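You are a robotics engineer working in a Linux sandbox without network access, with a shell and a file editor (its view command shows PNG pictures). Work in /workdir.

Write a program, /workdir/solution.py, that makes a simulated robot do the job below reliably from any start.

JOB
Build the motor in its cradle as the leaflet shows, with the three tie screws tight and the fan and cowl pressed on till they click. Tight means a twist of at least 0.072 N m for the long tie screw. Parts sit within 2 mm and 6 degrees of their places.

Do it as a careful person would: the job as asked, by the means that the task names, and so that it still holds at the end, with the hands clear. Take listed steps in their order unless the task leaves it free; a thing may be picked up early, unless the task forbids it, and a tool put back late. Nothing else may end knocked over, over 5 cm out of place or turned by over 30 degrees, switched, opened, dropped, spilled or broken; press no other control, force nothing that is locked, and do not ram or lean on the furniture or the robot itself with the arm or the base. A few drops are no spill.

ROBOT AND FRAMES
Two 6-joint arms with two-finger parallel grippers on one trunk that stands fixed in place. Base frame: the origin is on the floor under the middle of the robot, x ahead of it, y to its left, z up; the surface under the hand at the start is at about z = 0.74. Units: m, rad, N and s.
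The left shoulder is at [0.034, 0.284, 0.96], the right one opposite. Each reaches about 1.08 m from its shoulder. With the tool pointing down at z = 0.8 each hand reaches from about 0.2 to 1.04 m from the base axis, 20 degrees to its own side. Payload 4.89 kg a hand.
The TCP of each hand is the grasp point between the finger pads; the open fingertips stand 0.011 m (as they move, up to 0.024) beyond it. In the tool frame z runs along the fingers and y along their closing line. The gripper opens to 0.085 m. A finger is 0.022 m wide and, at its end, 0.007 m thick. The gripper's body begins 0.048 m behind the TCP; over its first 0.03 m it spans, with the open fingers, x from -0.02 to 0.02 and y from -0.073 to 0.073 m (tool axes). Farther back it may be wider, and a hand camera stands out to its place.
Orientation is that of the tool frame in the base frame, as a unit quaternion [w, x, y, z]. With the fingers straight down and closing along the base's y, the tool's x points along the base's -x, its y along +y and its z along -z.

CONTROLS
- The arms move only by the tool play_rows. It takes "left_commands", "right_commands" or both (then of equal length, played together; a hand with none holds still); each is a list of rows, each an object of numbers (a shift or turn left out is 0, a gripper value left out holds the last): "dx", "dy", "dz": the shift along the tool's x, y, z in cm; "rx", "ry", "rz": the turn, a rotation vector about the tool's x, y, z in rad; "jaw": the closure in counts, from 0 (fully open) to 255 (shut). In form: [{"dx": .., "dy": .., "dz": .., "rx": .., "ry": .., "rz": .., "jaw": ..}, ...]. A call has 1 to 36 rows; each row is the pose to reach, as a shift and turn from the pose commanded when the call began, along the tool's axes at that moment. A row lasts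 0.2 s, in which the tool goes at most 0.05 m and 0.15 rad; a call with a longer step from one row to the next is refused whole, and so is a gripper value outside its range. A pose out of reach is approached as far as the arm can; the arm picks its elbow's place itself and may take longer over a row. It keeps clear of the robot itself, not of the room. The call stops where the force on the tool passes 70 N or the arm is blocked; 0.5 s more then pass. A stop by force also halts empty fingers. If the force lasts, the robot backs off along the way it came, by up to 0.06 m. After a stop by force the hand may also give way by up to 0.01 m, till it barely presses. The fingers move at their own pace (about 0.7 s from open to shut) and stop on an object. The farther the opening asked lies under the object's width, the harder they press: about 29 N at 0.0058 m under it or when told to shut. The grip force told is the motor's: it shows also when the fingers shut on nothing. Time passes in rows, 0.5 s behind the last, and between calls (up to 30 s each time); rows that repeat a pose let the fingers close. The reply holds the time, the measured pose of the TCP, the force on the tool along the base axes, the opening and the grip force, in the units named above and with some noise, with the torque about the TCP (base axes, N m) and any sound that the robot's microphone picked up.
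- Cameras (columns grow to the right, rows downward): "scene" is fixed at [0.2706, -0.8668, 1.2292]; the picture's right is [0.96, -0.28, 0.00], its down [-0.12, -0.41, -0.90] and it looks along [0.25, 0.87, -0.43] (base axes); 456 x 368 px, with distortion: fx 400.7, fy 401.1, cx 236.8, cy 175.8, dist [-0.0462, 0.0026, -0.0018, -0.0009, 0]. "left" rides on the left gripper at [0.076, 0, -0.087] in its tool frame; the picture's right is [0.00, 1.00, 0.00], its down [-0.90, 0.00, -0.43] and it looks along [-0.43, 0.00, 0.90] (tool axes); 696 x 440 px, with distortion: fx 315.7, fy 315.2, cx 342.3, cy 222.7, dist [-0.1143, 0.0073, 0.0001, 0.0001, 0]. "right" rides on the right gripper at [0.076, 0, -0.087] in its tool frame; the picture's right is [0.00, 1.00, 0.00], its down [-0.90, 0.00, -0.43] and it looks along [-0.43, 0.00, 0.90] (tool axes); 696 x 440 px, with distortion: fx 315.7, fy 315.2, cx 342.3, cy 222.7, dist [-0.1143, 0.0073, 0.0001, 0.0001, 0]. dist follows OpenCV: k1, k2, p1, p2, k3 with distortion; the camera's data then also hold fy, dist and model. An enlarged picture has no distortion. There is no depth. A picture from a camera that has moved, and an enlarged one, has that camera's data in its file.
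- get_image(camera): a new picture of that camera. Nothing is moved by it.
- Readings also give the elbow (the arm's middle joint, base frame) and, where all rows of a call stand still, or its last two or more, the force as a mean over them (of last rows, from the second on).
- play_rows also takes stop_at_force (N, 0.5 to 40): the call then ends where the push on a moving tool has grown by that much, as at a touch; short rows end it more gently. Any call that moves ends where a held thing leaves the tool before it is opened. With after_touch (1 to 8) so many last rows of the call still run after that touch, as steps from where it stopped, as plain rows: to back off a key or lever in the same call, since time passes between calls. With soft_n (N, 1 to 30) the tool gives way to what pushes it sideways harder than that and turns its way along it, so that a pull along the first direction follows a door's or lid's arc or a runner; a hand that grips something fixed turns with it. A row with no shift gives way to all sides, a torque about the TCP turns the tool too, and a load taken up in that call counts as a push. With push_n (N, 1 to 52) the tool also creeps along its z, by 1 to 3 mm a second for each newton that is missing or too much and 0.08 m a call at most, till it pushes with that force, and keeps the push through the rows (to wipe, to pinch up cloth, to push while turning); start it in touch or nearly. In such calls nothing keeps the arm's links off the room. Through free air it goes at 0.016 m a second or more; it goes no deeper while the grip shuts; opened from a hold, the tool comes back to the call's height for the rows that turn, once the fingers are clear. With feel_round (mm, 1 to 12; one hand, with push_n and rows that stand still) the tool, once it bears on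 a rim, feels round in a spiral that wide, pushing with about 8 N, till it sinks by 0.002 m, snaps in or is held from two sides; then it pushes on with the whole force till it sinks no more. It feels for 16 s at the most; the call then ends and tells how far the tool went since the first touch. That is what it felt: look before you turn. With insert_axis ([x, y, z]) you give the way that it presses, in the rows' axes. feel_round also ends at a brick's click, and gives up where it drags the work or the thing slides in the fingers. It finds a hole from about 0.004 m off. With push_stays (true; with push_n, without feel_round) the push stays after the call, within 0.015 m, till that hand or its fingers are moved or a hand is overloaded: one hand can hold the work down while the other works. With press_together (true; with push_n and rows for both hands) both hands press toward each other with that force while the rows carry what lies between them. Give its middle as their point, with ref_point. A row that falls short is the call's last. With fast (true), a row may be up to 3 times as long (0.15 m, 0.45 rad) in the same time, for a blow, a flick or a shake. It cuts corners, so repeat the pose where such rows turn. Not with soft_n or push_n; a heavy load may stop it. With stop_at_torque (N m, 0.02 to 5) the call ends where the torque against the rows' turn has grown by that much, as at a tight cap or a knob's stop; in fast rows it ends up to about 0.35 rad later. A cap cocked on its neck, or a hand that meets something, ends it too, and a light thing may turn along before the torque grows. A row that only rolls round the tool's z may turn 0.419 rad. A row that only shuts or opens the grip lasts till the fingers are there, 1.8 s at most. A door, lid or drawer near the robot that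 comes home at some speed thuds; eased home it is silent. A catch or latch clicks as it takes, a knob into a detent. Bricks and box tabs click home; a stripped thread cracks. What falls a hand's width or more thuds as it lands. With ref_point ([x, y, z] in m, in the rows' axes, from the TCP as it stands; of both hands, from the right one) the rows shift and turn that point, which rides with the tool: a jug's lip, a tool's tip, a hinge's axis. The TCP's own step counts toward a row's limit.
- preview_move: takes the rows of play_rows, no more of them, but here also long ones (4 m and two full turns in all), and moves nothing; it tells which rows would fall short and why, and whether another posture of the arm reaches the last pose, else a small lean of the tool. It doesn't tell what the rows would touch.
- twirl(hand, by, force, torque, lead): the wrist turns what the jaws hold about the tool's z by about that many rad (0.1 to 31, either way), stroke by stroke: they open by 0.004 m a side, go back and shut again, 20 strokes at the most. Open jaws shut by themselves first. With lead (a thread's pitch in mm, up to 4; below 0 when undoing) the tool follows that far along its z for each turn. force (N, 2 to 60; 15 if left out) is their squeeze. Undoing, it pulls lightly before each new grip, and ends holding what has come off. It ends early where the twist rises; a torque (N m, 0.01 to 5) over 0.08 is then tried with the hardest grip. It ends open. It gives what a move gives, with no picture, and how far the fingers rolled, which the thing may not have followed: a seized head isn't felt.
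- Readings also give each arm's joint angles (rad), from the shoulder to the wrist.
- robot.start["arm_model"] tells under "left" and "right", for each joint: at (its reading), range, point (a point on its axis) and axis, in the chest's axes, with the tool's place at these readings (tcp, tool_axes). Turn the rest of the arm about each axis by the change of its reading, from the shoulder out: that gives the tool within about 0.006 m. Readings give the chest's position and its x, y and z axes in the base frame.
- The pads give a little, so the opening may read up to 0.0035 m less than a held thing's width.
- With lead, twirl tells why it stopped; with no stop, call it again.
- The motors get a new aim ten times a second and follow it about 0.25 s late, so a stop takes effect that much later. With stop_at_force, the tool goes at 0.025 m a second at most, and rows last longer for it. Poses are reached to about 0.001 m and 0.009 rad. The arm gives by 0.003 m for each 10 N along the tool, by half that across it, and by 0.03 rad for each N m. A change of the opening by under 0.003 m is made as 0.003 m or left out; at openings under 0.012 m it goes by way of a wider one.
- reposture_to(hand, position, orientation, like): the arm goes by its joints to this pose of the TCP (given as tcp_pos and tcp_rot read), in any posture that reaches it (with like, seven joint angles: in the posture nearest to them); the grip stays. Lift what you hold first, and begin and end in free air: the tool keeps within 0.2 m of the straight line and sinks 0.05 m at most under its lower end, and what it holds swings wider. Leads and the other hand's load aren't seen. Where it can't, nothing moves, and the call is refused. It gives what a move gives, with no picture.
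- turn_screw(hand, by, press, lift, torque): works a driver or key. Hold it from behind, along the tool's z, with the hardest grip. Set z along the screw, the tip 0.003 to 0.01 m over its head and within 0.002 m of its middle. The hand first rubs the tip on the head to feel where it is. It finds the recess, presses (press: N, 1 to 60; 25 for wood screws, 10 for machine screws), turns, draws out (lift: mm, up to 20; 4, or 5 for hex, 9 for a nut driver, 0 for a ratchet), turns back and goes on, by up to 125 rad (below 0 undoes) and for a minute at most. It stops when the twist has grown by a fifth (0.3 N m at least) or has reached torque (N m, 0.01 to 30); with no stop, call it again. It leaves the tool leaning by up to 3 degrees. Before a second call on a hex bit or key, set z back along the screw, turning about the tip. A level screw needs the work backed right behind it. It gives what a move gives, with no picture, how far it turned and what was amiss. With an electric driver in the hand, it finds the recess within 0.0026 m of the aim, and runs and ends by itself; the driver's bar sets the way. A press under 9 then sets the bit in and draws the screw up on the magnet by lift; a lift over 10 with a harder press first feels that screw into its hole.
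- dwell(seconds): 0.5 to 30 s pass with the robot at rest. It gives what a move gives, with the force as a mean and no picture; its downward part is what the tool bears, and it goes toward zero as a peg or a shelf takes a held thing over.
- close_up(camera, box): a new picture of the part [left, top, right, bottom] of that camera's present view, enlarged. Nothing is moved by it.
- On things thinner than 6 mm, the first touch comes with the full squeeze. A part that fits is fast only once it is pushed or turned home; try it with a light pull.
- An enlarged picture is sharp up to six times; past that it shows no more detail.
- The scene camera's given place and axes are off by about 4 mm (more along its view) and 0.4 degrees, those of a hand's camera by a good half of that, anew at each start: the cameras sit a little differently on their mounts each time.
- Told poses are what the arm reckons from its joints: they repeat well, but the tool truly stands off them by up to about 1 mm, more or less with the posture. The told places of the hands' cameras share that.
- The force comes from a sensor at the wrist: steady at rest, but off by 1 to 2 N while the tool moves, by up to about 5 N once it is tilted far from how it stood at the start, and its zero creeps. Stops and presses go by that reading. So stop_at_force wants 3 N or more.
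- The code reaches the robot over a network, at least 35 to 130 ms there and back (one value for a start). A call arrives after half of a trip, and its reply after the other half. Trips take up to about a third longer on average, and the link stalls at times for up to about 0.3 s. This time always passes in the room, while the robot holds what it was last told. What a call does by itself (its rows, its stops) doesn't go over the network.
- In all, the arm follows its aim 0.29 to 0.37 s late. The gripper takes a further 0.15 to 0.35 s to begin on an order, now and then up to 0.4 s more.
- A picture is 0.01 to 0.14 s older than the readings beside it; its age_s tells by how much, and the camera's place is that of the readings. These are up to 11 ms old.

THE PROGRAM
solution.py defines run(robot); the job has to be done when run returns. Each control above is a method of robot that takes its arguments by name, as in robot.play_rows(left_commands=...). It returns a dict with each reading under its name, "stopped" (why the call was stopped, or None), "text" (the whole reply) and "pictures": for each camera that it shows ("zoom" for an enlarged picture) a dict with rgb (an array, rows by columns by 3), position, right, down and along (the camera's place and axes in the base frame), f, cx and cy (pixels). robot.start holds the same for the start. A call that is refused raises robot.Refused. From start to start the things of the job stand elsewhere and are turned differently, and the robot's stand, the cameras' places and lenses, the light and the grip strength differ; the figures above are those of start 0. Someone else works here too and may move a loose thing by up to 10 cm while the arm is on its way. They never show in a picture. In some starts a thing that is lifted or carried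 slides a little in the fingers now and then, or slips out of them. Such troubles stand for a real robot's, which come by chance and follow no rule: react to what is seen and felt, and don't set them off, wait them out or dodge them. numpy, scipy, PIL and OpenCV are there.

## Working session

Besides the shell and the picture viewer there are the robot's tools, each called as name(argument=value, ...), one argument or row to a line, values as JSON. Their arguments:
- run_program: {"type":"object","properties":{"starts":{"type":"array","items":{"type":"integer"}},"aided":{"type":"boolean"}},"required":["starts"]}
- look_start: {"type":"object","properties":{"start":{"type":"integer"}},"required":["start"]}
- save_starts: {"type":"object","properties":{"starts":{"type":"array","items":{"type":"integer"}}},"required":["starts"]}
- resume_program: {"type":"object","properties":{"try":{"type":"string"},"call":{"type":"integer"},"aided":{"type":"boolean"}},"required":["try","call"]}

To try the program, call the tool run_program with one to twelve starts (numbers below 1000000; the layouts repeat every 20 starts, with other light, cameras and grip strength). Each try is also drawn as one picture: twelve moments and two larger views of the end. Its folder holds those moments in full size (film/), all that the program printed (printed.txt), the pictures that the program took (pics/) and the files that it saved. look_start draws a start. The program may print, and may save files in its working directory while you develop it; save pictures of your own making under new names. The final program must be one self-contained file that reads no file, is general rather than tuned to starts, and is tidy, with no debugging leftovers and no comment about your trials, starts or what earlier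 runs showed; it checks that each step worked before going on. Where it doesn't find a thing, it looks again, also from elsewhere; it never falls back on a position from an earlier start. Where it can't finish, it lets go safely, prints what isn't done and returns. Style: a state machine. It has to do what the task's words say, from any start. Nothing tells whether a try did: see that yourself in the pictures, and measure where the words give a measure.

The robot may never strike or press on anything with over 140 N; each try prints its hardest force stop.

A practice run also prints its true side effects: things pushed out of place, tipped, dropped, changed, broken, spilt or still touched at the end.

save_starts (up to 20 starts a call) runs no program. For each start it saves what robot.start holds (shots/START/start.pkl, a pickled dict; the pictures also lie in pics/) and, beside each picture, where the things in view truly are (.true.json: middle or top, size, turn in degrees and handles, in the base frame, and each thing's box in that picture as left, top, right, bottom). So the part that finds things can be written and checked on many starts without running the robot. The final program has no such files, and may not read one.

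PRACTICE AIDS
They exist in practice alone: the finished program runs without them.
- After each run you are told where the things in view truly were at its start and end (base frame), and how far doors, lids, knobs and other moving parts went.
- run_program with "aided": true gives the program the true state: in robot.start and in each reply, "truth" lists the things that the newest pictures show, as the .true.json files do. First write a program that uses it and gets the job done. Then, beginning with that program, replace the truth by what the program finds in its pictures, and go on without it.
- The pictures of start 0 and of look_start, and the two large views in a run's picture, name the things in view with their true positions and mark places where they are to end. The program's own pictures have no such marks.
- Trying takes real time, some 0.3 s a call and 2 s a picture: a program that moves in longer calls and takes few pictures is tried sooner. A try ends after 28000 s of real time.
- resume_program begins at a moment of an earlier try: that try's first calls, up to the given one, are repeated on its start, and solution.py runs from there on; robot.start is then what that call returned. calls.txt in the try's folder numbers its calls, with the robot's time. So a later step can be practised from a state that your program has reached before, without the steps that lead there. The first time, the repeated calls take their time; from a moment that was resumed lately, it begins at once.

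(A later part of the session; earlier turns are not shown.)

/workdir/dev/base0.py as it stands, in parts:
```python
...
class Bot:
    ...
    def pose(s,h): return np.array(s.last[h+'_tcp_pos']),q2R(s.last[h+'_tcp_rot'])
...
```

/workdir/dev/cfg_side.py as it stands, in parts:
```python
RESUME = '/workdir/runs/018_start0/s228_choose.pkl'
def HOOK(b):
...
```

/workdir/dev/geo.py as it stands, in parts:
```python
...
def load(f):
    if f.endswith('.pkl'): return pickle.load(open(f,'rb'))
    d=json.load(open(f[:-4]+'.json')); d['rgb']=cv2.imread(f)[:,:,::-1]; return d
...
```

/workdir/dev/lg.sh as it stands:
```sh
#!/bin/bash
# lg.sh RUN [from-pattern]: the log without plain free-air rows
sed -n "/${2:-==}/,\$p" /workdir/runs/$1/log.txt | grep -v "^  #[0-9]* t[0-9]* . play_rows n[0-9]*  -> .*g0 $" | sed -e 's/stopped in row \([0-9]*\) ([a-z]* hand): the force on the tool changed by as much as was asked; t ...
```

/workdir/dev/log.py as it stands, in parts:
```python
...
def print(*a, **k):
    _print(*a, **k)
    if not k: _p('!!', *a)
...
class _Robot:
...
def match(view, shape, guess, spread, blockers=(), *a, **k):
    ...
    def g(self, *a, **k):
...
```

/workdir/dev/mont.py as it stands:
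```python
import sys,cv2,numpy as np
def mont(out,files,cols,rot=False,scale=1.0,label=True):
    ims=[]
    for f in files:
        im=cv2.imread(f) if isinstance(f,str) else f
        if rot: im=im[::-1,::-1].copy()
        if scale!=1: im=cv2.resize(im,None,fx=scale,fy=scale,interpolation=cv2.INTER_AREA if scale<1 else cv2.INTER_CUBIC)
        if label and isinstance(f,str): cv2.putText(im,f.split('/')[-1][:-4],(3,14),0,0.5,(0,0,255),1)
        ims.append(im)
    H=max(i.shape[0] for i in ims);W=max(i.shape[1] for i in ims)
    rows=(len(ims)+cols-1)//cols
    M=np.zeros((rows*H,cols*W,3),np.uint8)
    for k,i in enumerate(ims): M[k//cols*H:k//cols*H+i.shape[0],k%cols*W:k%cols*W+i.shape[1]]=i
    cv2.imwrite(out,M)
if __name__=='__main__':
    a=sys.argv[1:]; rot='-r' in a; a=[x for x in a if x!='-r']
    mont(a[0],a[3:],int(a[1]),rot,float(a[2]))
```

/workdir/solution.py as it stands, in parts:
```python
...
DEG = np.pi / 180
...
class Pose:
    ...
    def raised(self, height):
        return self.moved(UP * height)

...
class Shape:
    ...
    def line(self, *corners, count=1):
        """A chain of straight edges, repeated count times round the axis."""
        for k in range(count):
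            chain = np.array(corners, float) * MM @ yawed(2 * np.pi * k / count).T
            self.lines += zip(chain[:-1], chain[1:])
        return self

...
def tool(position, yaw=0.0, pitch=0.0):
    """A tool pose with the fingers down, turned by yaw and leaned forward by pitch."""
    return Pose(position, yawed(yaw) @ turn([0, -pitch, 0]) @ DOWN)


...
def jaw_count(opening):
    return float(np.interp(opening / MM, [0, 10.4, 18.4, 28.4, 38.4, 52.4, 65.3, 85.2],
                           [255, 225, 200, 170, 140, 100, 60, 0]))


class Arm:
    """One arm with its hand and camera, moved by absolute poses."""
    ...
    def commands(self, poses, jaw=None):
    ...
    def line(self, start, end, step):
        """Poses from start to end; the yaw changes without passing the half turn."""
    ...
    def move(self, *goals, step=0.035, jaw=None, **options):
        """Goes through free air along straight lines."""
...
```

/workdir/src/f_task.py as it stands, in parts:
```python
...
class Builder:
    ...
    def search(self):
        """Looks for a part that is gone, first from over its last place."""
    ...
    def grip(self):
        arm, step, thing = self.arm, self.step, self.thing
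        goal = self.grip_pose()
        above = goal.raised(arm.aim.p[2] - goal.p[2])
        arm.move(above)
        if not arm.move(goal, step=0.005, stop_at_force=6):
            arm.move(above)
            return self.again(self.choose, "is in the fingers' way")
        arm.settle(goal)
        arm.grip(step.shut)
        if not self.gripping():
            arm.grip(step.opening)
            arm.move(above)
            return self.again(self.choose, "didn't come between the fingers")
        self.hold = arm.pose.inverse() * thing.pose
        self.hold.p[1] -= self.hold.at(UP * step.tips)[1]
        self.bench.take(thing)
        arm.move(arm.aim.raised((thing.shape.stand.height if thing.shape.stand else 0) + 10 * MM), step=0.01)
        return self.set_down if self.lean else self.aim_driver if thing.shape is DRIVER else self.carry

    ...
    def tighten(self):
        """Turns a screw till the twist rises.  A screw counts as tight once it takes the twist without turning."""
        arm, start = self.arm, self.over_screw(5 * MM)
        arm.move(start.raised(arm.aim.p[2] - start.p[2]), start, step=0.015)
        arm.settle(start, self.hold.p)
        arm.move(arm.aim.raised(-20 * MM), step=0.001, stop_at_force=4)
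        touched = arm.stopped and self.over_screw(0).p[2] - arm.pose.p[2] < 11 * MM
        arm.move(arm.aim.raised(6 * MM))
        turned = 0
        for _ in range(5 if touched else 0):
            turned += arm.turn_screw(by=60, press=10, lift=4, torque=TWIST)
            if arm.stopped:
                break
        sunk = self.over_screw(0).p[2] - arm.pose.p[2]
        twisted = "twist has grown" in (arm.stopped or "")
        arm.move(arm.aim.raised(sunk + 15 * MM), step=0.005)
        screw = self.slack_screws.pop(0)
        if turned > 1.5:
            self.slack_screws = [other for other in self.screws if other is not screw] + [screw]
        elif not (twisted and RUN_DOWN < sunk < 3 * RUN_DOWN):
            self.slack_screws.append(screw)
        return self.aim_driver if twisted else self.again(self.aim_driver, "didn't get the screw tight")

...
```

```bash
cd /workdir && dev/lg.sh 032_start2 "== choose flange" 230 | grep -v preview | head -150
```

```text
== choose flange  (call 40, t 94)
== locate flange  (call 41, t 94)
   fit m015 flange score 0.71 at (403.5 159.3 -0.8) yaw 13.4 tilt (0.4 -0.0) moved [-0.59 -0.26 -1.07] dyaw 0.5 measure
   fit m016 flange score 0.70 at (403.9 159.3 -1.1) yaw 13.4 tilt (0.5 -0.0) moved [ 0.4  -0.05 -0.28] dyaw 0.0 measure
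== grip flange  (call 45, t 100)
  #47 t103 l n6 sf6 -> (404.7 159.2 36.7) h13.7 lean(-0.0 0.1) F[0.4, 0.6, 0.0] w42.5 g0 
  #49 t106 l n1  -> (403.7 159.0 36.8) h13.7 lean(-0.0 0.1) F[-0.8, 0.6, 0.7] w32.8 g26 
     truth flange (403 159 22) yaw -77.0 tilt 0
  #50 t107 l n3  -> (403.3 159.2 46.5) h13.7 lean(-0.0 0.1) F[0.3, 0.3, -1.8] w32.8 g25 
    hold [-0.29  0.01 37.91] (-0.5 -0.0)
== carry flange  (call 50, t 107)
   fit m017 flange score 0.68 at (403.9 158.4 8.7) yaw 13.5 tilt (0.5 -0.1) moved [ 0.29 -0.96  0.11] dyaw 0.1 check_hold
     truth flange (504 26 94) yaw -90.0 tilt 0
  #52 t110 l n10  -> (504.1 25.7 118.0) h0.1 lean(0.3 -0.1) F[-0.3, 1.2, -2.1] w32.8 g25 
   fit m018 cradle score 0.81 at (455.9 24.2 -0.3) yaw 0.1 tilt (-0.0 -0.2) moved [ 0.8  -0.16 -0.53] dyaw -0.0 measure
     truth flange (454 25 63) yaw -90.0 tilt 0
  #54 t112 l n5  -> (454.5 25.1 88.0) h0.1 lean(0.5 -0.1) F[-0.2, 0.6, -1.8] w32.8 g26 
   fit m019 flange score 0.69 at (455.5 24.2 50.2) yaw -0.1 tilt (0.1 -0.1) moved [0.37 0.18 0.04] dyaw -0.1 check_hold
    hold [-0.72 -0.82 37.77] (-0.6 -0.2)
== insert flange  (call 55, t 112)
     truth flange (454 25 59) yaw -90.0 tilt 0
  #56 t113 l n2  -> (454.6 25.1 83.2) h0.1 lean(0.3 -0.1) F[0.4, 0.4, -1.8] w32.8 g25 
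     truth flange (455 25 43) yaw -90.0 tilt 0
  #57 t117 l n16 {'stop_at_force': 9.538} -> (455.3 24.8 67.5) h0.1 lean(0.5 0.0) F[0.3, 0.3, 0.5] w32.8 g26 STOP15
  #58 t118 l dwell n0 {'seconds': 0.5} -> (455.2 24.8 67.5) h0.1 lean(0.5 0.0) F[0.4, 0.2, -0.5] w32.8 g25 
== check flange  (call 59, t 119)
   fit m020 flange score 0.72 at (456.0 24.3 29.9) yaw -0.1 tilt (0.3 -0.2) moved [-0.26  0.27 -1.33] dyaw -0.0 measure
== choose bearing  (call 62, t 122)
== locate bearing  (call 64, t 122)
   fit m021 bearing score 0.73 at (278.8 292.5 0.0) yaw -0.0 tilt (0.1 -0.1) moved [-1.57 -0.57 -0.19] dyaw -0.0 measure
   fit m022 bearing score 0.68 at (279.4 292.4 -0.1) yaw -0.1 tilt (0.1 -0.1) moved [ 0.57 -0.08 -0.2 ] dyaw -0.0 measure
== grip bearing  (call 68, t 128)
  #70 t131 l n5 sf6 -> (284.0 292.8 26.0) h-0.2 lean(-11.8 -0.1) F[0.0, 0.3, 0.4] w40.3 g0 
  #71 t132 l n1  -> (284.0 292.8 26.0) h-0.2 lean(-11.8 -0.1) F[-0.2, 0.3, 0.5] w25.9 g23 
     truth bearing (279 293 14) yaw -115.0 tilt 0
  #72 t133 l n3  -> (284.4 292.4 36.6) h-0.2 lean(-11.8 -0.1) F[0.1, 0.6, -0.3] w25.9 g23 
    hold [-0.88  0.01 26.54] (11.8 -0.2)
== set_down bearing  (call 72, t 133)
     truth bearing (329 280 19) yaw -115.0 tilt 0
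  #75 t135 l n5  -> (334.6 279.8 41.4) h-0.2 lean(-11.8 -0.1) F[-0.4, 0.8, 0.0] w25.9 g23 
     truth bearing (329 280 4) yaw -115.0 tilt 0
  #76 t138 l n15 {'stop_at_force': 8.854000000000001} -> (334.8 279.8 25.9) h-0.2 lean(-11.8 -0.1) F[-0.2, 0.3, 0.0] w25.9 g24 STOP13
  #77 t139 l dwell n0 {'seconds': 0.5} -> (334.9 279.8 26.0) h-0.2 lean(-11.8 -0.1) F[-0.5, 0.2, -0.2] w25.9 g24 
== choose bearing  (call 79, t 142)
== locate bearing  (call 80, t 142)
   fit m023 bearing score 0.67 at (414.2 285.5 -0.0) yaw -0.1 tilt (0.1 -0.0) moved [-1.63 -0.3  -0.27] dyaw -0.1 measure
   fit m024 bearing score 0.73 at (414.7 285.4 -0.4) yaw -0.2 tilt (0.1 -0.0) moved [ 0.49 -0.1  -0.33] dyaw -0.1 measure
== grip bearing  (call 84, t 146)
  #86 t149 l n5 sf6 -> (414.7 285.7 25.5) h0.2 lean(0.0 0.0) F[0.4, 0.1, 0.6] w40.0 g0 
  #87 t151 l n1  -> (414.6 285.7 25.5) h-0.3 lean(0.0 0.0) F[-0.2, 0.5, 0.5] w25.6 g27 
     truth bearing (414 286 14) yaw -69.0 tilt 0
  #88 t153 l n3  -> (414.8 285.6 35.8) h-0.3 lean(0.0 0.0) F[0.3, -0.1, -1.2] w25.6 g28 
    hold [-0.09  0.   25.87] (-0.1 -0.0)
== carry bearing  (call 88, t 153)
   fit m025 bearing score 0.81 at (414.9 284.8 9.6) yaw -0.1 tilt (0.9 0.0) moved [ 0.03 -0.78 -0.32] dyaw 0.0 check_hold
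     truth bearing (427 181 4) yaw 45.0 tilt 180
  #90 t155 l n13  -> (456.4 163.5 107.6) h-0.3 lean(0.3 0.5) F[0.2, 0.0, 0.2] w14.8 g0 stopped in row 7 (left hand): the held thing left the tool; the commanded pose is now the measured one
   fit m026 flange score 0.71 at (455.9 24.0 30.0) yaw -0.0 tilt (0.3 -0.1) moved [-0.05 -0.22  0.07] dyaw 0.1 measure
!! the bearing has slipped out of the fingers; trying again
    hold [-0.13 -0.78 26.19] (-0.9 0.0)
== search bearing  (call 92, t 157)
== survey bearing  (call 94, t 161)
    [('bearing', '(328.6 279.3 1.0)', 0.72), ('bearing', '(425.7 180.6 0.6)', 0.65), ('fan', '(434.1 -241.2 -0.5)', 0.65), ('stator', '(535.2 206.6 -1.6)', 0.63), ('cowl', '(390.2 -325.5 -1.0)', 0.58), ('tie screw', '(522.2 -159.7
== choose bearing  (call 94, t 161)
== locate bearing  (call 95, t 161)
   fit m027 bearing score 0.61 at (329.7 279.3 0.0) yaw 0.0 tilt (0.1 -0.0) moved [ 1.18 -0.02 -0.21] dyaw -0.1 measure
   fit m028 bearing score 0.66 at (330.1 279.1 -0.3) yaw -0.0 tilt (0.1 -0.0) moved [ 0.34 -0.2  -0.33] dyaw -0.1 measure
== grip bearing  (call 99, t 168)
  #101 t171 l n5 sf6 -> (330.0 279.0 25.8) h0.2 lean(-0.1 0.1) F[0.2, 0.4, 0.1] w40.3 g0 
  #102 t173 l n1  -> (330.0 279.0 25.9) h0.2 lean(-0.1 0.1) F[1.1, 0.1, 0.3] w25.9 g27 
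     truth bearing (329 279 14) yaw -115.0 tilt 0
  #103 t174 l n3  -> (330.0 279.0 36.1) h0.2 lean(-0.1 0.1) F[-0.4, 0.5, -0.2] w25.9 g27 
    hold [-0.13 -0.   26.2 ] (-0.0 0.1)
== carry bearing  (call 103, t 174)
   fit m029 bearing score 0.81 at (330.3 278.2 9.5) yaw 0.0 tilt (1.0 0.1) moved [ 0.23 -0.88 -0.42] dyaw 0.1 check_hold
     truth bearing (505 25 86) yaw -115.0 tilt 1
  #105 t178 l n14  -> (504.9 25.3 107.5) h-0.2 lean(0.8 -0.0) F[-0.2, 0.6, -0.7] w25.9 g27 
   fit m030 flange score 0.82 at (455.8 24.1 30.1) yaw -0.1 tilt (0.3 -0.1) moved [-0.14  0.05  0.13] dyaw -0.1 measure
     truth bearing (455 24 66) yaw -115.0 tilt 1
  #107 t180 l n5  -> (454.9 24.5 87.7) h-0.2 lean(0.8 -0.0) F[0.1, 0.4, 0.2] w25.9 g28 
   fit m031 bearing score 0.80 at (455.9 23.5 61.1) yaw -0.4 tilt (-0.2 0.2) moved [ 0.29 -0.14  0.05] dyaw 0.1 check_hold
    hold [-0.65 -1.02 26.57] (-0.6 0.2)
== insert bearing  (call 108, t 180)
     truth bearing (455 25 61) yaw -115.0 tilt 1
  #109 t181 l n2  -> (454.8 25.1 82.5) h-0.2 lean(0.8 -0.0) F[-0.2, 0.3, 0.0] w25.9 g28 
     truth bearing (455 25 55) yaw -115.0 tilt 1
  #110 t184 l n13 {'stop_at_force': 10.488000000000001} -> (455.1 25.1 76.2) h-0.2 lean(0.8 -0.0) F[0.6, -0.5, 1.2] w25.9 g28 STOP9
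  #111 t185 l dwell n0 {'seconds': 0.5} -> (455.1 25.1 76.2) h-0.2 lean(0.8 -0.0) F[0.2, 0.1, 0.3] w25.9 g27 
     truth bearing (455 25 51) yaw -112.0 tilt 0
== press bearing  (call 112, t 186)
  #115 t193 l n22 sf25 -> (456.6 23.6 78.6) h-0.0 lean(-0.1 0.1) F[1.0, 0.6, 0.2] w13.0 g0 STOP20
  #116 t194 l dwell n0 {'seconds': 0.5} -> (456.1 24.5 78.7) h-0.0 lean(0.0 0.0) F[0.7, 0.6, -0.2] w13.0 g0 
== check bearing  (call 116, t 194)
   fit m032 bearing score 0.77 at (455.7 24.1 45.5) yaw -0.4 tilt (-0.2 0.2) moved [-0.39 -0.01 -1.7 ] dyaw -0.0 measure
== choose stator  (call 119, t 197)
== locate stator  (call 120, t 197)
   fit m033 stator score 0.63 at (534.4 206.4 -0.5) yaw 0.2 tilt (-0.3 -0.1) moved [-0.79 -0.2  -0.71] dyaw 0.2 measure
   fit m034 stator score 0.68 at (534.4 206.7 -0.6) yaw 0.5 tilt (0.1 -0.2) moved [-0.05  0.28 -0.17] dyaw 0.4 measure
== grip stator  (call 124, t 202)
  #126 t205 l n8 sf6 -> (534.8 206.7 66.3) h-0.0 lean(0.0 0.0) F[0.3, 0.2, 0.4] w73.1 g0 
  #127 t207 l n1  -> (534.8 206.9 66.4) h-0.0 lean(0.0 0.0) F[0.5, 0.3, 0.4] w58.0 g27 
     truth stator (533 207 43) yaw -89.0 tilt 0
  #128 t208 l n3  -> (534.5 206.7 76.3) h-0.0 lean(0.0 0.0) F[0.0, 0.4, -4.5] w58.0 g27 
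    hold [ 0.43  0.15 67.04] (-0.1 -0.2)
== carry stator  (call 128, t 208)
   fit m035 stator score 0.72 at (533.9 206.2 9.4) yaw 0.6 tilt (0.3 -0.2) moved [-0.14 -0.68  0.19] dyaw 0.1 check_hold
     truth stator (533 207 33) yaw -88.0 tilt 0
  #130 t210 l n11  -> (528.4 168.1 147.7) h-0.0 lean(0.0 0.3) F[0.6, 0.5, 0.1] w47.9 g0 stopped in row 5 (left hand): the held thing left the tool; the commanded pose is now the measured one
   fit m036 flange score 0.78 at (455.5 24.3 30.2) yaw -0.1 tilt (0.4 -0.1) moved [-0.23  0.23  0.08] dyaw 0.0 measure
!! the stator has slipped out of the fingers; trying again
    hold [ 0.56 -0.52 66.85] (-0.3 -0.2)
== search stator  (call 132, t 212)
== survey stator  (call 134, t 216)
    [('bearing', '(425.7 180.6 0.6)', 0.65), ('fan', '(434.1 -241.2 -0.5)', 0.65), ('cowl', '(390.2 -325.5 -1.0)', 0.58), ('stator', '(533.3 205.9 -1.5)', 0.58), ('tie screw', '(522.2 -159.7 3.0)', 0.53), ('tie screw', '(522.4 -12
== choose stator  (call 134, t 216)
== locate stator  (call 135, t 216)
   fit m037 stator score 0.70 at (534.1 205.8 -0.2) yaw -0.3 tilt (0.2 -0.1) moved [ 0.74 -0.15 -0.43] dyaw -0.1 measure
   fit m038 stator score 0.70 at (534.1 206.0 -0.4) yaw -0.3 tilt (0.3 -0.2) moved [ 0.05  0.21 -0.23] dyaw -0.0 measure
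== grip stator  (call 139, t 221)
  #141 t225 l n8 sf6 -> (533.7 206.1 66.3) h-0.0 lean(0.0 -0.1) F[0.3, 0.4, 0.2] w72.0 g0 
  #142 t226 l n1  -> (533.6 206.2 66.4) h-0.0 lean(-0.1 0.0) F[0.0, 1.6, 1.3] w58.0 g26 
     truth stator (534 207 43) yaw -89.0 tilt 0
  #143 t227 l n3  -> (534.4 206.3 76.1) h-0.0 lean(0.0 -0.1) F[0.1, 0.7, -4.8] w58.0 g27 
    hold [-0.67  0.16 66.83] (-0.1 -0.2)
== carry stator  (call 143, t 227)
   fit m039 stator score 0.72 at (534.7 205.6 9.0) yaw -0.3 tilt (0.3 -0.1) moved [-0.38 -0.74 -0.24] dyaw -0.0 check_hold
     truth stator (504 25 114) yaw -88.0 tilt 0
  #145 t230 l n11  -> (505.1 24.6 147.3) h-0.0 lean(0.1 -0.3) F[0.1, 0.6, -4.3] w58.0 g27 
   fit m040 flange score 0.79 at (455.4 24.4 29.9) yaw -0.0 tilt (0.3 -0.2) moved [-0.12  0.09 -0.24] dyaw 0.0 measure
     truth stator (454 26 88) yaw -84.0 tilt 1
  #147 t232 l n5  -> (454.7 25.6 130.2) h0.1 lean(0.2 -0.2) F[0.5, 0.1, -4.3] w57.6 g26 
   fit m041 stator score 0.30 at (451.8 23.2 62.9) yaw -0.3 tilt (0.2 0.0) moved [-3.48 -1.56 -0.25] dyaw -0.0 check_hold
    hold [ 3.19 -2.13 67.31] (-0.5 -0.2)
== insert stator  (call 148, t 232)
     truth stator (457 26 83) yaw -84.0 tilt 0
  #149 t234 l n2  -> (458.0 26.5 125.5) h0.1 lean(0.6 -0.1) F[0.1, 0.2, -3.9] w57.6 g26 
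     truth stator (457 27 78) yaw -84.0 tilt 0
  #150 t236 l n18 {'stop_at_force': 9.88} -> (457.7 26.4 120.1) h0.1 lean(0.7 0.0) F[-0.1, 0.0, -2.7] w57.6 g26 STOP8
  #151 t237 l dwell n0 {'seconds': 0.5} -> (457.7 26.4 120.1) h0.1 lean(0.7 -0.1) F[-0.4, 0.0, -3.4] w57.6 g27 
     truth stator (458 27 84) yaw -84.0 tilt 0
  #152 t238 l n2  -> (458.5 26.7 125.7) h0.1 lean(0.6 -0.1) F[0.2, 0.2, -4.8] w57.6 g26 
!! the stator doesn't go in; trying again
    hold [ 3.19 -2.13 67.31] (-0.5 -0.2)
== carry stator  (call 152, t 238)
   fit m042 stator score 0.30 at (456.1 24.5 58.4) yaw -0.2 tilt (-0.1 0.0) moved [0.1  0.04 0.05] dyaw 0.1 check_hold
     truth stator (507 27 106) yaw -84.0 tilt 0
  #154 t240 l n5  -> (508.2 26.3 148.2) h0.1 lean(0.6 -0.1) F[-0.1, -0.1, -4.5] w57.6 g26 
   fit m043 flange score 0.81 at (455.5 24.2 30.1) yaw 0.0 tilt (0.2 -0.2) moved [ 0.1  -0.14  0.12] dyaw 0.1 measure
     truth stator (457 26 89) yaw -84.0 tilt 0
  #156 t242 l n5  -> (457.6 26.0 130.6) h0.1 lean(0.6 -0.1) F[-0.7, 0.4, -3.8] w57.6 g26 
```

```bash
cd /workdir && cat > dev/sl.py <<'E'
#!/usr/bin/env python3
"""short log: sl.py RUN [from] [to] : states, fits, truth, stops, messages"""
import sys,re,glob
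run=glob.glob('/workdir/runs/'+sys.argv[1])[0]; a=sys.argv[2] if len(sys.argv)>2 else '=='; b=sys.argv[3] if len(sys.argv)>3 else None
on=False; out=[]; truth=[]
for l in open(run+'/log.txt'):
    l=l.rstrip()
    if not on and re.search(a,l): on=True
    elif on and b and re.search(b,l): break
    if not on or 'preview' in l or l.startswith('    hold') or l.startswith('    [('): continue
    if l.startswith('=='): m=re.match(r'== (\w+) (.*?) *\(call (\d+)',l); out.append('\n' * (m[1] in('choose','aim_driver'))+'[%s%s %s]'%(m[1],' '+m[2] if m[1]=='choose' else '',m[3])); continue
    m=re.match(r'\s+fit (m\d+) (.*) score (\S+) at (\(.*?\)) yaw (\S+) tilt (\(.*?\)) moved \[(.*?)\] dyaw (\S+)',l)
    if m:
        d=[float(x) for x in m[7].split()]; out.append('%s %s %s%s'%(m[1],m[2].split()[-1],m[3][1:],' d(%.1f %.1f %.1f)'%tuple(d) if max(map(abs,d))>1.2 else '')); continue
    if 'truth' in l: truth.append(l.strip()[6:].replace('.0','').replace('yaw ','y').replace('tilt ','t')); continue
    m=re.match(r'\s+#(\d+) t\d+ (\w) (\w+) n\d+ (.*?) -> (\(.*?\)) h(\S+) lean(\(.*?\)) F(\[.*?\]) M.*? w(\S+) g(\d+) ?(.*)',l)
    if m:
        t=m[11]; t=re.sub(r'stopped in row (\d+) .*?: the force on the tool changed.*',r'STOP',t); t=re.sub(r'stopped in row \d+ .*?: (.{0,30}).*',r'\1',t)
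        if t or m[3]=='turn_screw': out.append('#%s %s w%s %s%s'%(m[1],m[5],m[9],t,' T:'+truth[-1] if truth else ''))
        truth=[]; continue
    out.append(l.strip())
print(' '.join(out).replace(' \n','\n'))
E
chmod +x dev/sl.py; dev/sl.py 032_start1 "== choose"; dev/sl.py 032_start10 "== choose"
```

```text
[choose flange 40] [locate 41] m015 flange .71 d(-0.7 2.6 -0.4) m016 flange .69 [grip 45] [carry 49] m017 flange .65 m018 cradle .81 m019 flange .65 [insert 54] #56 (455.0 25.0 69.2) w32.8 STOP T:flange (455 25 43) y-90 t0 [check 58] m020 flange .69
[choose bearing 61] [locate 62] m021 bearing .68 d(-1.1 2.6 -0.1) m022 bearing .75 [grip 66] [carry 70] m023 bearing .80 m024 flange .77 m025 bearing .77 [insert 75] #77 (454.8 24.7 77.1) w26.0 STOP T:bearing (455 25 55) y-73 t0 [press 79] #82 (455.0 25.1 79.5) w12.3 STOP [check 83] m026 bearing .74
[choose stator 86] [locate 87] m027 stator .72 d(-1.6 3.6 0.1) m028 stator .68 [grip 91] [carry 95] m029 stator .68 m030 flange .78 m031 stator .68 [insert 100] #102 (454.8 25.5 107.5) w57.6 STOP T:stator (455 25 74) y-95 t0 [check 104] m032 stator .66
[choose rotor 107] [locate 108] m033 rotor .59 d(-1.0 3.6 0.2) m034 rotor .61 [grip 112] [carry 116] m035 rotor .58 d(1.1 -0.4 1.9) m036 stator .54 m037 rotor .61 d(-0.7 0.1 -1.8) [insert 121] #124 (453.7 25.1 144.2) w8.8 STOP T:rotor (455 25 80) y-90 t0 [check 126] m038 rotor .64
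[choose bearing 129] [locate 131] m039 bearing .63 d(-1.8 2.1 0.1) m040 bearing .66 [grip 135] !! the bearing didn't come between the fingers; trying again
[choose bearing 141] [locate 143] m041 bearing .06 d(11.3 13.4 0.0) !! the bearing isn't where it was; trying again [search 145] [survey 147]
[choose bearing 147] [locate 149] m042 bearing .69 m043 bearing .66 [grip 153] [set_down 157] #160 (335.5 279.9 26.4) w25.5 STOP T:bearing (332 280 4) y-83 t0
[choose bearing 163] [locate 164] m044 bearing .67 m045 bearing .74 [grip 168] [carry 172] m046 bearing .83 m047 rotor .46 m048 bearing .81 [insert 177] #179 (454.1 24.8 130.7) w25.5 STOP T:bearing (455 25 109) y-83 t0 [press 181] #184 (453.6 24.3 136.8) w12.8 STOP [check 185] m049 bearing .72
[choose end shield 188] [locate 190] m050 shield .75 d(0.5 1.2 -0.1) m051 shield .75 [grip 194] [carry 198] m052 shield .69 m053 rotor .34 m054 shield .73 [insert 203] #206 (454.7 24.5 142.8) w34.1 STOP T:shield (461 25 106) y-90 t0 [check 208] m055 shield .73
[choose tie screw 211] [locate 212] m056 screw .38 d(1.4 1.0 0.0) m057 screw .38 [grip 216] [carry 220] m058 screw .59 d(-1.5 1.3 0.3) m059 shield .79 m060 screw .46 d(3.3 1.4 -0.6) [insert 225] #228 (492.6 25.1 140.5) w8.8 STOP T:screw (493 25 88) y-28 t0 [check 230] m061 screw .35 d(0.1 -0.1 -1.6)
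[choose tie screw 233] [locate 234] m062 screw .41 m063 screw .39 [grip 238] [carry 243] m064 screw .60 d(-2.4 2.7 2.3) m065 shield .75 m066 screw .41 [insert 248] #250 (435.6 58.9 198.9) w8.8 STOP !! the tie screw doesn't go in; trying again [carry 252] m067 screw .39 d(2.7 -5.7 -2.8) m068 shield .73 m069 screw .41 d(1.4 -2.1 -0.1) [insert 257] #259 (436.3 58.8 198.2) w8.8 STOP T:screw (434 61 146) y-88 t4 !! the tie screw doesn't go in; trying again [carry 261] m070 screw .40 d(1.4 -2.0 -0.1) m071 shield .72 m072 screw .42 [insert 266] [check 271] m073 screw .51 d(-1.7 3.9 -1.7)
[choose tie screw 274] [locate 275] m074 screw .39 d(1.0 1.5 0.0) m075 screw .39 [grip 279] [carry 283] m076 screw .41 d(8.5 -0.1 -2.8) m077 shield .69 d(0.5 -1.3 -0.0) m078 screw .46 d(0.2 2.1 0.1) [insert 288] [check 293] m079 screw .42 d(-2.5 -3.6 -3.1)
[choose screwdriver 296] [locate 297] m080 screwdriver .68 d(-2.5 1.8 0.0) m081 screwdriver .58 [grip 301]
[aim_driver 305] m082 screwdriver .56 d(1.1 -0.5 1.7) [tighten 307] #309 (492.8 25.0 292.8) w29.9 STOP T:screwdriver (495 29 222) y98 t87 #311 (492.7 23.6 294.8) w29.9 turned: 13.753 T:screwdriver (496 22 224) y15 t87 #312 (491.8 25.0 293.5) w29.9 turned: 15.935 T:screwdriver (496 24 223) y26 t86 #313 (492.0 24.0 286.6) w29.9 turned: 8.866 | stopped: the twist has grown T:screwdriver (497 25 216) y48 t86
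[aim_driver 314] m083 screwdriver .52 d(-2.0 0.1 0.3) [tighten 316] #318 (437.4 57.9 286.2) w29.9 STOP T:screwdriver (439 62 215) y101 t87 #320 (438.2 58.5 289.4) w29.9 turned: 0.681 T:screwdriver (441 56 219) y2 t87 #321 (436.4 59.0 289.7) w29.9 turned: 9.303 | stopped: it turns freely and follows no thread T:screw (493 25 83) y-47 t0 !! the screwdriver didn't get the screw tight; trying again
[aim_driver 322] m084 screwdriver .55 [tighten 324] #326 (494.0 24.8 287.5) w29.9 STOP T:screwdriver (496 29 217) y104 t87 #328 (494.8 26.3 286.7) w29.9 turned: 0.052 | stopped: the twist has grown T:screwdriver (495 30 216) y136 t87
[aim_driver 329] m085 screwdriver .53 [tighten 331] #334 (437.6 -8.8 286.4) w29.9 STOP T:screwdriver (439 -4 216) y104 t86 #336 (436.8 -7.7 285.4) w29.9 turned: 0.0 | stopped: the bit has found no recess T:screwdriver (436 -3 215) y131 t87 !! the screwdriver didn't get the screw tight; trying again
[aim_driver 337] m086 screwdriver .51 [tighten 339] #341 (436.8 56.7 289.0) w29.9 STOP T:screwdriver (438 61 218) y110 t87 #343 (438.4 57.3 285.9) w29.9 turned: 0.0 | stopped: the bit has found no recess T:screwdriver (437 62 215) y138 t86 !! the screwdriver didn't get the screw tight; trying again
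[aim_driver 344] m087 screwdriver .54 [tighten 346] #348 (438.7 -7.8 285.7) w29.9 STOP T:screwdriver (440 -4 215) y111 t87 #350 (435.9 -7.5 290.3) w29.9 turned: 0.541 T:screwdriver (439 -11 220) y-9 t87 #351 (435.8 -7.6 289.9) w29.9 turned: 13.16 T:screw (431 -15 87) y-28 t4 #352 (435.0 -8.3 289.7) w29.9 turned: 12.27 T:screwdriver (438 -11 219) y2 t87 #353 (435.4 -9.0 289.8) w29.9 turned: 11.938 T:rotor (455 25 80) y-93 t0 #354 (435.4 -8.6 289.2) w29.9 turned: 9.128 T:screwdriver (438 -11 219) y-4 t87 !! the screwdriver didn't get the screw tight; trying again
[aim_driver 355] !! calls 355 t 1229.3 todo ['screwdriver', 'seal', 'fan', 'cowl']

[choose flange 40] [locate 41] m015 flange .69 d(1.6 2.4 -0.1) m016 flange .69 [grip 45] [carry 49] m017 flange .66 m018 cradle .81 m019 flange .65 [insert 54] #56 (454.7 24.7 69.0) w32.8 STOP T:flange (455 25 43) y-90 t0 [check 58] m020 flange .68
[choose bearing 61] [locate 63] m021 bearing .61 m022 bearing .69 [grip 67] [set_down 71] #80 (375.6 380.0 26.8) w25.6 STOP T:bearing (370 381 4) y-111 t0
[choose bearing 83] [locate 84] m023 bearing .70 m024 bearing .76 [grip 88] [carry 92] m025 bearing .81 m026 flange .78 m027 bearing .81 [insert 97] #99 (455.7 24.8 76.5) w25.6 STOP T:bearing (455 25 54) y-84 t0 [press 101] #104 (455.5 24.2 78.6) w12.8 STOP [check 105] m028 bearing .78
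[choose stator 108] [locate 109] m029 stator .70 d(0.2 2.0 0.1) m030 stator .67 [grip 113] [carry 117] m031 stator .67 m032 flange .78 m033 stator .69 [insert 122] #124 (456.2 25.0 108.5) w57.9 STOP T:stator (455 25 74) y-67 t0 [check 126] m034 stator .62
[choose rotor 129] [locate 130] m035 rotor .56 d(1.2 2.0 0.2) m036 rotor .57 [grip 134] [carry 138] m037 rotor .59 m038 stator .52 m039 rotor .62 [insert 143] #146 (456.0 24.6 144.3) w8.8 STOP T:rotor (456 25 80) y-90 t1 [check 148] m040 rotor .63
[choose bearing 151] [locate 152] m041 bearing .68 m042 bearing .77 [grip 156] [carry 162] m043 bearing .78 m044 rotor .47 m045 bearing .79 [insert 167] #169 (455.2 24.9 131.3) w25.6 STOP T:bearing (455 25 109) y-112 t0 [press 171] #174 (455.6 24.6 136.5) w12.8 STOP [check 175] m046 bearing .70
[choose end shield 178] [locate 180] m047 shield .37 d(4.6 -0.6 0.1) m048 shield .33 [grip 184] [carry 188] m049 shield .32 m050 rotor .32 d(1.4 -1.3 -0.0) m051 shield .34 [insert 193] #195 (456.7 24.8 144.5) w33.6 STOP T:shield (461 25 107) y-88 t3 [check 197] m052 shield .33 d(0.5 -0.2 1.6)
[choose tie screw 200] [locate 201] m053 screw .42 d(1.6 0.0 0.0) m054 screw .35 [grip 205] [carry 209] m055 screw .39 d(-2.1 3.4 0.5) m056 shield .53 d(-3.1 0.0 0.1) m057 screw .45 d(3.3 -0.8 -3.1) [insert 214] [check 219] m058 screw .36 d(-2.0 0.4 -0.4)
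[choose tie screw 222] [locate 223] m059 screw .49 d(3.4 0.0 -0.0) m060 screw .45 [grip 227] [carry 231] m061 screw .31 d(6.5 0.1 -2.6) m062 shield .38 d(-0.6 1.4 -0.0) m063 screw .38 d(-1.3 1.6 2.4) [insert 236] #238 (436.1 56.5 198.4) w8.3 STOP T:screw (433 62 146) y-149 t5 !! the tie screw doesn't go in; trying again [carry 240] m064 screw .41 d(-3.2 5.0 2.9) m065 shield .37 m066 screw .38 d(2.7 -5.0 0.0) [insert 245] #247 (436.8 55.0 198.5) w8.3 STOP T:shield (461 25 107) y-89 t2 !! the tie screw doesn't go in; trying again [carry 249] m067 screw .34 d(-1.6 2.0 2.7) m068 shield .40 d(-0.4 1.9 -0.0) m069 screw .24 d(3.6 -6.6 3.3) [give_up 254] !! Stopped: the tie screw doesn't show in the fingers. Not done: tie screw, tie screw, screwdriver, seal, fan, cowl !! calls 254 t 395.7 todo ['tie screw', 'tie screw', 'screwdriver', 'seal', 'fan', 'cowl']
```

```bash
cd /workdir && dev/sl.py 032_start3 "== choose"; dev/sl.py 032_start7 "== choose"; dev/sl.py 032_start0 "== choose" "choose end"
```

```text
[choose flange 40] [locate 41] m015 flange .76 d(-2.8 -1.2 -0.4) m016 flange .71 [grip 45] [carry 49] m017 flange .68 m018 cradle .80 m019 flange .70 [insert 54] #56 (454.0 25.1 68.9) w32.8 STOP T:flange (455 25 43) y-90 t0 [check 58] m020 flange .72
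[choose bearing 61] [locate 63] m021 bearing .93 d(-2.8 -1.5 -0.0) m022 bearing .83 [grip 67] [set_down 71] #74 (373.2 343.7 27.0) w25.6 STOP T:bearing (370 341 4) y-126 t0
[choose bearing 77] [locate 79] m023 bearing .88 d(-2.8 -2.4 -0.1) m024 bearing .69 [grip 83] [set_down 87] #97 (374.2 398.1 26.8) w26.0 STOP T:bearing (371 400 4) y-95 t0
[choose bearing 100] [locate 101] m025 bearing .79 m026 bearing .77 [grip 105] [carry 109] m027 bearing .82 m028 flange .82 m029 bearing .80 [insert 114] #116 (454.1 25.2 76.7) w25.6 STOP T:bearing (455 25 55) y-126 t1 [press 118] #121 (454.2 24.9 79.2) w12.7 STOP [check 122] m030 bearing .80
[choose stator 125] [locate 126] m031 stator .69 d(-3.6 -0.9 0.1) m032 stator .68 [grip 130] [carry 134] m033 stator .71 m034 flange .81 m035 stator .69 [insert 139] #141 (455.2 25.4 108.8) w58.0 STOP T:stator (455 25 74) y-58 t0 [check 143] m036 stator .64
[choose rotor 146] [locate 147] m037 rotor .63 d(-2.2 -0.9 0.1) m038 rotor .64 [grip 151] [carry 155] m039 rotor .63 m040 stator .50 m041 rotor .65 [insert 160] #163 (455.8 24.9 145.2) w8.8 STOP T:rotor (456 25 80) y-90 t1 [check 165] m042 rotor .66
[choose bearing 168] [locate 169] m043 bearing .75 m044 bearing .77 [grip 173] [carry 177] m045 bearing .80 m046 rotor .47 m047 bearing .79 [insert 182] #184 (455.2 25.5 130.9) w26.0 STOP T:bearing (455 25 109) y-95 t0 [press 186] #189 (455.4 25.0 136.6) w12.7 STOP [check 190] m048 bearing .74
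[choose end shield 193] [locate 195] m049 shield .75 d(-1.3 -2.1 -0.6) m050 shield .74 [grip 199] [carry 203] m051 shield .70 m052 rotor .49 m053 shield .73 [insert 208] #211 (455.5 25.5 140.5) w34.0 STOP T:shield (461 25 106) y-90 t0 [check 213] m054 shield .73
[choose tie screw 216] [locate 218] m055 screw .05 d(15.0 11.8 0.1) !! the tie screw isn't where it was; trying again [search 220] [survey 227]
[choose tie screw 231] [locate 232] m056 screw .06 d(12.8 -10.0 0.1) !! the tie screw isn't where it was; trying again [search 234] [survey 238]
[choose tie screw 238] [locate 239] m057 screw .05 d(13.4 12.3 0.1) !! the tie screw isn't where it was; trying again [search 241] [survey 245]
[choose tie screw 245] [locate 246] m058 screw .07 d(12.9 -10.6 0.1) !! the tie screw isn't where it was; trying again [search 248] !! calls 248 t 385.2 todo ['tie screw', 'tie screw', 'tie screw', 'screwdriver', 'seal', 'fan', 'cowl']

[choose flange 40] [locate 41] m015 flange .82 d(-4.5 -2.5 -0.4) m016 flange .75 [grip 45] [carry 49] m017 flange .66 m018 cradle .84 m019 flange .68 [insert 54] #57 (455.5 25.2 69.0) w32.8 STOP T:flange (455 25 43) y30 t0 [check 59] m020 flange .74
[choose bearing 62] [locate 63] m021 bearing .84 d(-4.1 -3.0 -0.0) m022 bearing .91 [grip 67] [carry 71] m023 bearing .92 m024 flange .81 m025 bearing .78 [insert 76] #78 (455.3 24.6 76.9) w25.6 STOP T:bearing (455 25 55) y8 t0 [press 80] #83 (455.8 23.6 79.3) w12.8 STOP [check 84] m026 bearing .75
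[choose stator 87] [locate 88] m027 stator .67 d(-5.4 -2.4 -0.1) m028 stator .63 [grip 92] [carry 96] m029 stator .72 d(-1.2 -0.7 0.2) m030 flange .80 m031 stator .70 [insert 101] #103 (456.9 24.8 108.1) w58.0 STOP T:stator (455 25 74) y-59 t0 [check 105] m032 stator .63
[choose rotor 108] [locate 109] m033 rotor .63 d(-4.5 -2.5 0.1) m034 rotor .64 [grip 113] [carry 117] m035 rotor .60 m036 stator .49 m037 rotor .59 [insert 122] #127 (456.8 24.9 144.1) w8.8 STOP T:rotor (456 25 80) y-90 t1 [check 129] m038 rotor .62
[choose bearing 132] [locate 133] m039 bearing .76 d(-4.9 -2.7 0.1) m040 bearing .71 [grip 137] [carry 141] m041 bearing .80 m042 rotor .49 m043 bearing .67 [insert 146] #148 (456.1 24.4 132.9) w25.6 STOP T:bearing (456 25 109) y-81 t1 [press 150] #153 (456.4 23.6 136.8) w12.8 STOP [check 154] m044 bearing .76
[choose end shield 157] [locate 159] m045 shield .76 d(-4.8 -3.7 -0.1) m046 shield .78 [grip 163] [carry 168] m047 shield .72 m048 rotor .44 m049 shield .71 [insert 173] #175 (455.9 23.7 141.9) w33.6 STOP T:shield (461 25 106) y-90 t0 [check 177] m050 shield .74
[choose tie screw 180] [locate 182] m051 screw .08 d(13.4 10.7 0.1) !! the tie screw isn't where it was; trying again [search 184] [survey 188]
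[choose tie screw 188] [locate 189] m052 screw .08 d(13.3 11.9 0.1) !! the tie screw isn't where it was; trying again [search 191] [survey 195]
[choose tie screw 195] [locate 196] m053 screw .05 d(15.2 -10.9 0.1) !! the tie screw isn't where it was; trying again [search 198] [survey 202]
[choose tie screw 202] [locate 203] m054 screw .06 d(15.1 -11.5 0.1) !! the tie screw isn't where it was; trying again [search 205] !! calls 205 t 344.0 todo ['tie screw', 'tie screw', 'tie screw', 'screwdriver', 'seal', 'fan', 'cowl']

[choose flange 40] [locate 41] m015 flange .72 d(1.4 1.4 -0.2) m016 flange .71 [grip 45] [carry 49] m017 flange .67 m018 cradle .81 m019 flange .66 [insert 54] #56 (455.6 25.2 68.7) w32.8 STOP T:flange (455 25 43) y-90 t0 [check 58] m020 flange .70
[choose bearing 61] [locate 62] m021 bearing .66 d(1.6 0.8 0.0) m022 bearing .73 [grip 66] [carry 70] m023 bearing .79 m024 flange .80 m025 bearing .75 [insert 75] #77 (455.5 24.7 76.5) w26.0 STOP T:bearing (455 25 55) y-123 t6 [press 79] #82 (455.6 24.7 78.9) w12.8 STOP T:bearing (455 25 51) y-123 t0 [check 83] m026 bearing .75
[choose stator 86] [locate 87] m027 stator .62 m028 stator .61 [grip 91] [carry 95] m029 stator .67 m030 flange .76 m031 stator .66 [insert 100] #102 (455.9 24.5 108.0) w58.0 STOP T:stator (455 25 74) y-80 t0 [check 104] m032 stator .62
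[choose rotor 107] [locate 108] m033 rotor .56 d(1.3 0.6 0.1) m034 rotor .58 [grip 112] [carry 116] m035 rotor .57 m036 stator .52 m037 rotor .59 [insert 121] #125 (454.8 23.9 144.6) w8.8 STOP T:rotor (455 24 80) y-90 t1 [check 127] m038 rotor .62
[choose bearing 130] [locate 131] m039 bearing .71 d(3.0 1.3 0.1) m040 bearing .76 [grip 135] [carry 139] m041 bearing .76 m042 rotor .47 m043 bearing .74 [insert 144] #146 (455.5 24.3 130.8) w26.0 STOP T:bearing (455 24 109) y-103 t1 [press 148] #151 (456.3 23.7 136.4) w12.8 STOP [check 152] m044 bearing .70
```

```bash
cd /workdir/runs && python3 ../dev/mont.py ../v/a.png 5 0.46 032_start1/m05[6-9]*.jpg 032_start1/m06[0-9]*.jpg 032_start1/m07[0-9]*.jpg 032_start3/m055*.jpg; grep -h "^    \[(" 032_start3/log.txt | cut -c1-900 | head -2
```

```text
    [('bearing', '(322.6 337.0 -0.1)', 0.78), ('flange', '(320.3 200.1 -1.7)', 0.67), ('cradle', '(456.9 26.6 -0.8)', 0.61), ('cowl', '(366.4 -364.4 -0.9)', 0.6), ('bearing', '(295.4 399.8 -0.3)', 0.59), ('stator', '(541.9 160.6 0.8)', 0.59), ('end shield', '(396.9 -82.2 -0.4)', 0.57), ('fan', '(424.9 -248.6 -1.3)', 0.57), ('tie screw', '(317.4 323.8 2.8)', 0.55), ('tie screw', '(526.4 -162.5 3.0)', 0.55), ('tie screw', '(526.3 -200.3 3.0)', 0.53), ('rotor', '(496.8 316.2 5.0)', 0.37), ('screwdriver', '(518.4 -300.1 0.6)', 0.35), ('seal', '(329.0 -243.6 -0.0)', 0.34)]
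    [('left', array([-1.42,  0.87, -1.82]), array([ 5.07, -0.09, -0.21]), np.float64(0.7406912619607329)), ('right', array([ 1.21, -0.66, -5.9 ]), array([2.13, 1.12, 3.02]), np.float64(0.7405549905065149))]
```

View /workdir/v/a.png

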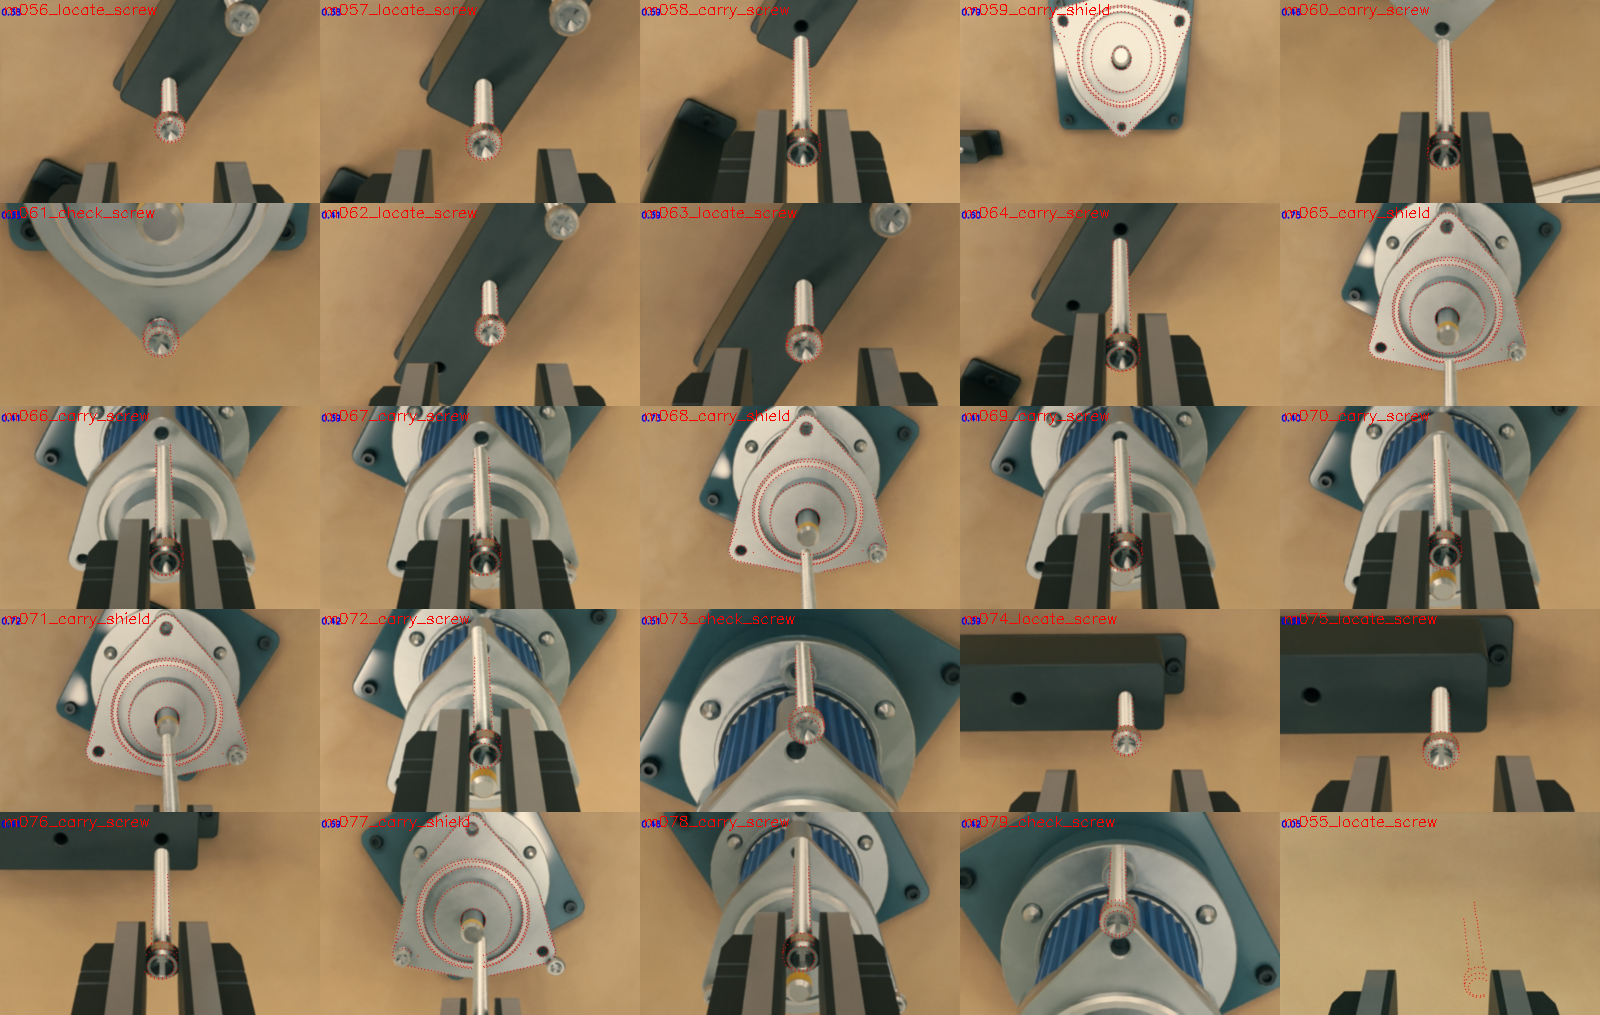

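```bash
cd /workdir && python3 - <<'E'
import pickle,numpy as np
d=pickle.load(open('shots/0/start.pkl','rb'))
m=d['arm_model']
for s in ('left','right'):
    print(s); 
    for k,v in m[s].items():
        if isinstance(v,list) and isinstance(v[0],dict):
            for j in v: print('  ',j)
        else: print('  ',k,v)
E
cat > dev/x5.py <<'E'

def run(robot):
    L,R=Arm(robot,'left'),Arm(robot,'right')
    def pv(A,*goals):
        poses=[]
        for g in goals: poses+=A.line(poses[-1] if poses else A.aim,g,1.0)[1::2]+[g]
        return robot.preview_move(**A.commands(poses))['text'][:260]
    L.move(tool([0.45,0.25,1.0])); R.move(tool([0.45,-0.35,1.1]))
    for p in ([0.42,0.1,0.98],[0.5,0.2,0.95]):
      for yaw,pitch in ((-90,90),(-45,90),(0,90),(90,-90),(135,-90),(-90,135),(-45,135),(90,-135),(-90,170)):
        q=np.add(p,[0,0,0.15*(abs(pitch)>100)+.1*(abs(pitch)>140)])
        print(p,yaw,pitch,pv(L,tool(q,yaw*DEG,pitch*DEG)))
    for p in ([0.35,0.1,0.78],[0.5,0.3,0.78]):
      for yaw in (-178,-150,150,178): print(p,yaw,pv(L,tool(p,yaw*DEG)))
    for yaw,pitch,z in ((-90,90,1.0),(-90,135,1.12),(90,-90,1.0)):
        print('move',yaw,pitch,L.move(tool([0.45,0.1,z],yaw*DEG,pitch*DEG)),L.stopped,L.text[-420:].replace('\n',' '))
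        for ry in (90,0,-90):
            print('  R',ry,R.move(tool([0.45,0.09,z+0.14],ry*DEG),tool([0.45,0.09,z+0.05],ry*DEG),jaw=jaw_count(0.023)),R.stopped,R.pose.p,R.force)
            if ry==0: robot.get_image(camera='scene')
            R.move(R.aim.raised(0.09))
        R.move(tool([0.45,-0.3,1.25])); L.move(tool([0.45,0.2,1.1]))
E
cat src/[a-e]_*.py dev/x5.py > solution.py
```

```text
left
   at [0.18972, 0.33982, 0.0, 1.42087, 1.76034, 1.57097, 0.19059]
   range [[-2.96706, 2.96706], [-1.65806, 1.95477], [0.0, 0.0], [0.03491, 2.86234], [-1.15192, 4.76475], [-2.96706, 2.96706], [-3.05433, 3.05433]]
   point [[0.06, 0.42, 0.0], [0.034, 0.2845, 0.0], [0.034, 0.2845, 0.0], [0.1978, 0.3864, 0.4007], [0.5759, 0.3139, 0.3267], [0.5519, 0.1891, 0.3267], [0.6501, 0.1703, 0.2267]]
   axis [[0.0, 0.0, -1.0], [0.1885, 0.9821, 0.0], [0.0, 0.0, 0.0], [0.1885, 0.9821, 0.0], [-0.1885, -0.9821, 0.0], [0.9821, -0.1885, -0.0003], [0.0003, -0.0003, 1.0]]
   slides [False, False, False, False, False, False, False]
   tcp [0.6501, 0.1703, 0.0846]
   tool_axes [[-1.0, -0.001, 0.0003], [-0.001, 1.0, 0.0003], [-0.0003, 0.0003, -1.0]]
right
   at [-0.12479, 0.39549, 0.0, 1.46032, 1.85686, 1.57324, -0.12357]
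   range [[-2.96706, 2.96706], [-1.65806, 1.95477], [0.0, 0.0], [0.03491, 2.86234], [-1.15192, 4.76475], [-2.96706, 2.96706], [-3.05433, 3.05433]]
   point [[0.06, -0.42, 0.0], [0.0772, -0.2831, 0.0], [0.0772, -0.2831, 0.0], [0.2234, -0.4334, 0.3922], [0.5966, -0.4802, 0.2819], [0.6124, -0.3542, 0.2819], [0.7117, -0.3669, 0.182]]
   axis [[0.0, 0.0, 1.0], [0.1244, 0.9922, 0.0], [0.0, 0.0, 0.0], [0.1244, 0.9922, 0.0], [-0.1244, -0.9922, 0.0], [-0.9922, 0.1244, -0.0009], [0.0006, -0.0025, -1.0]]
   slides [False, False, False, False, False, False, False]
   tcp [0.7118, -0.3673, 0.04]
   tool_axes [[-1.0, 0.0011, -0.0006], [0.0011, 1.0, -0.0025], [0.0006, -0.0025, -1.0]]
```

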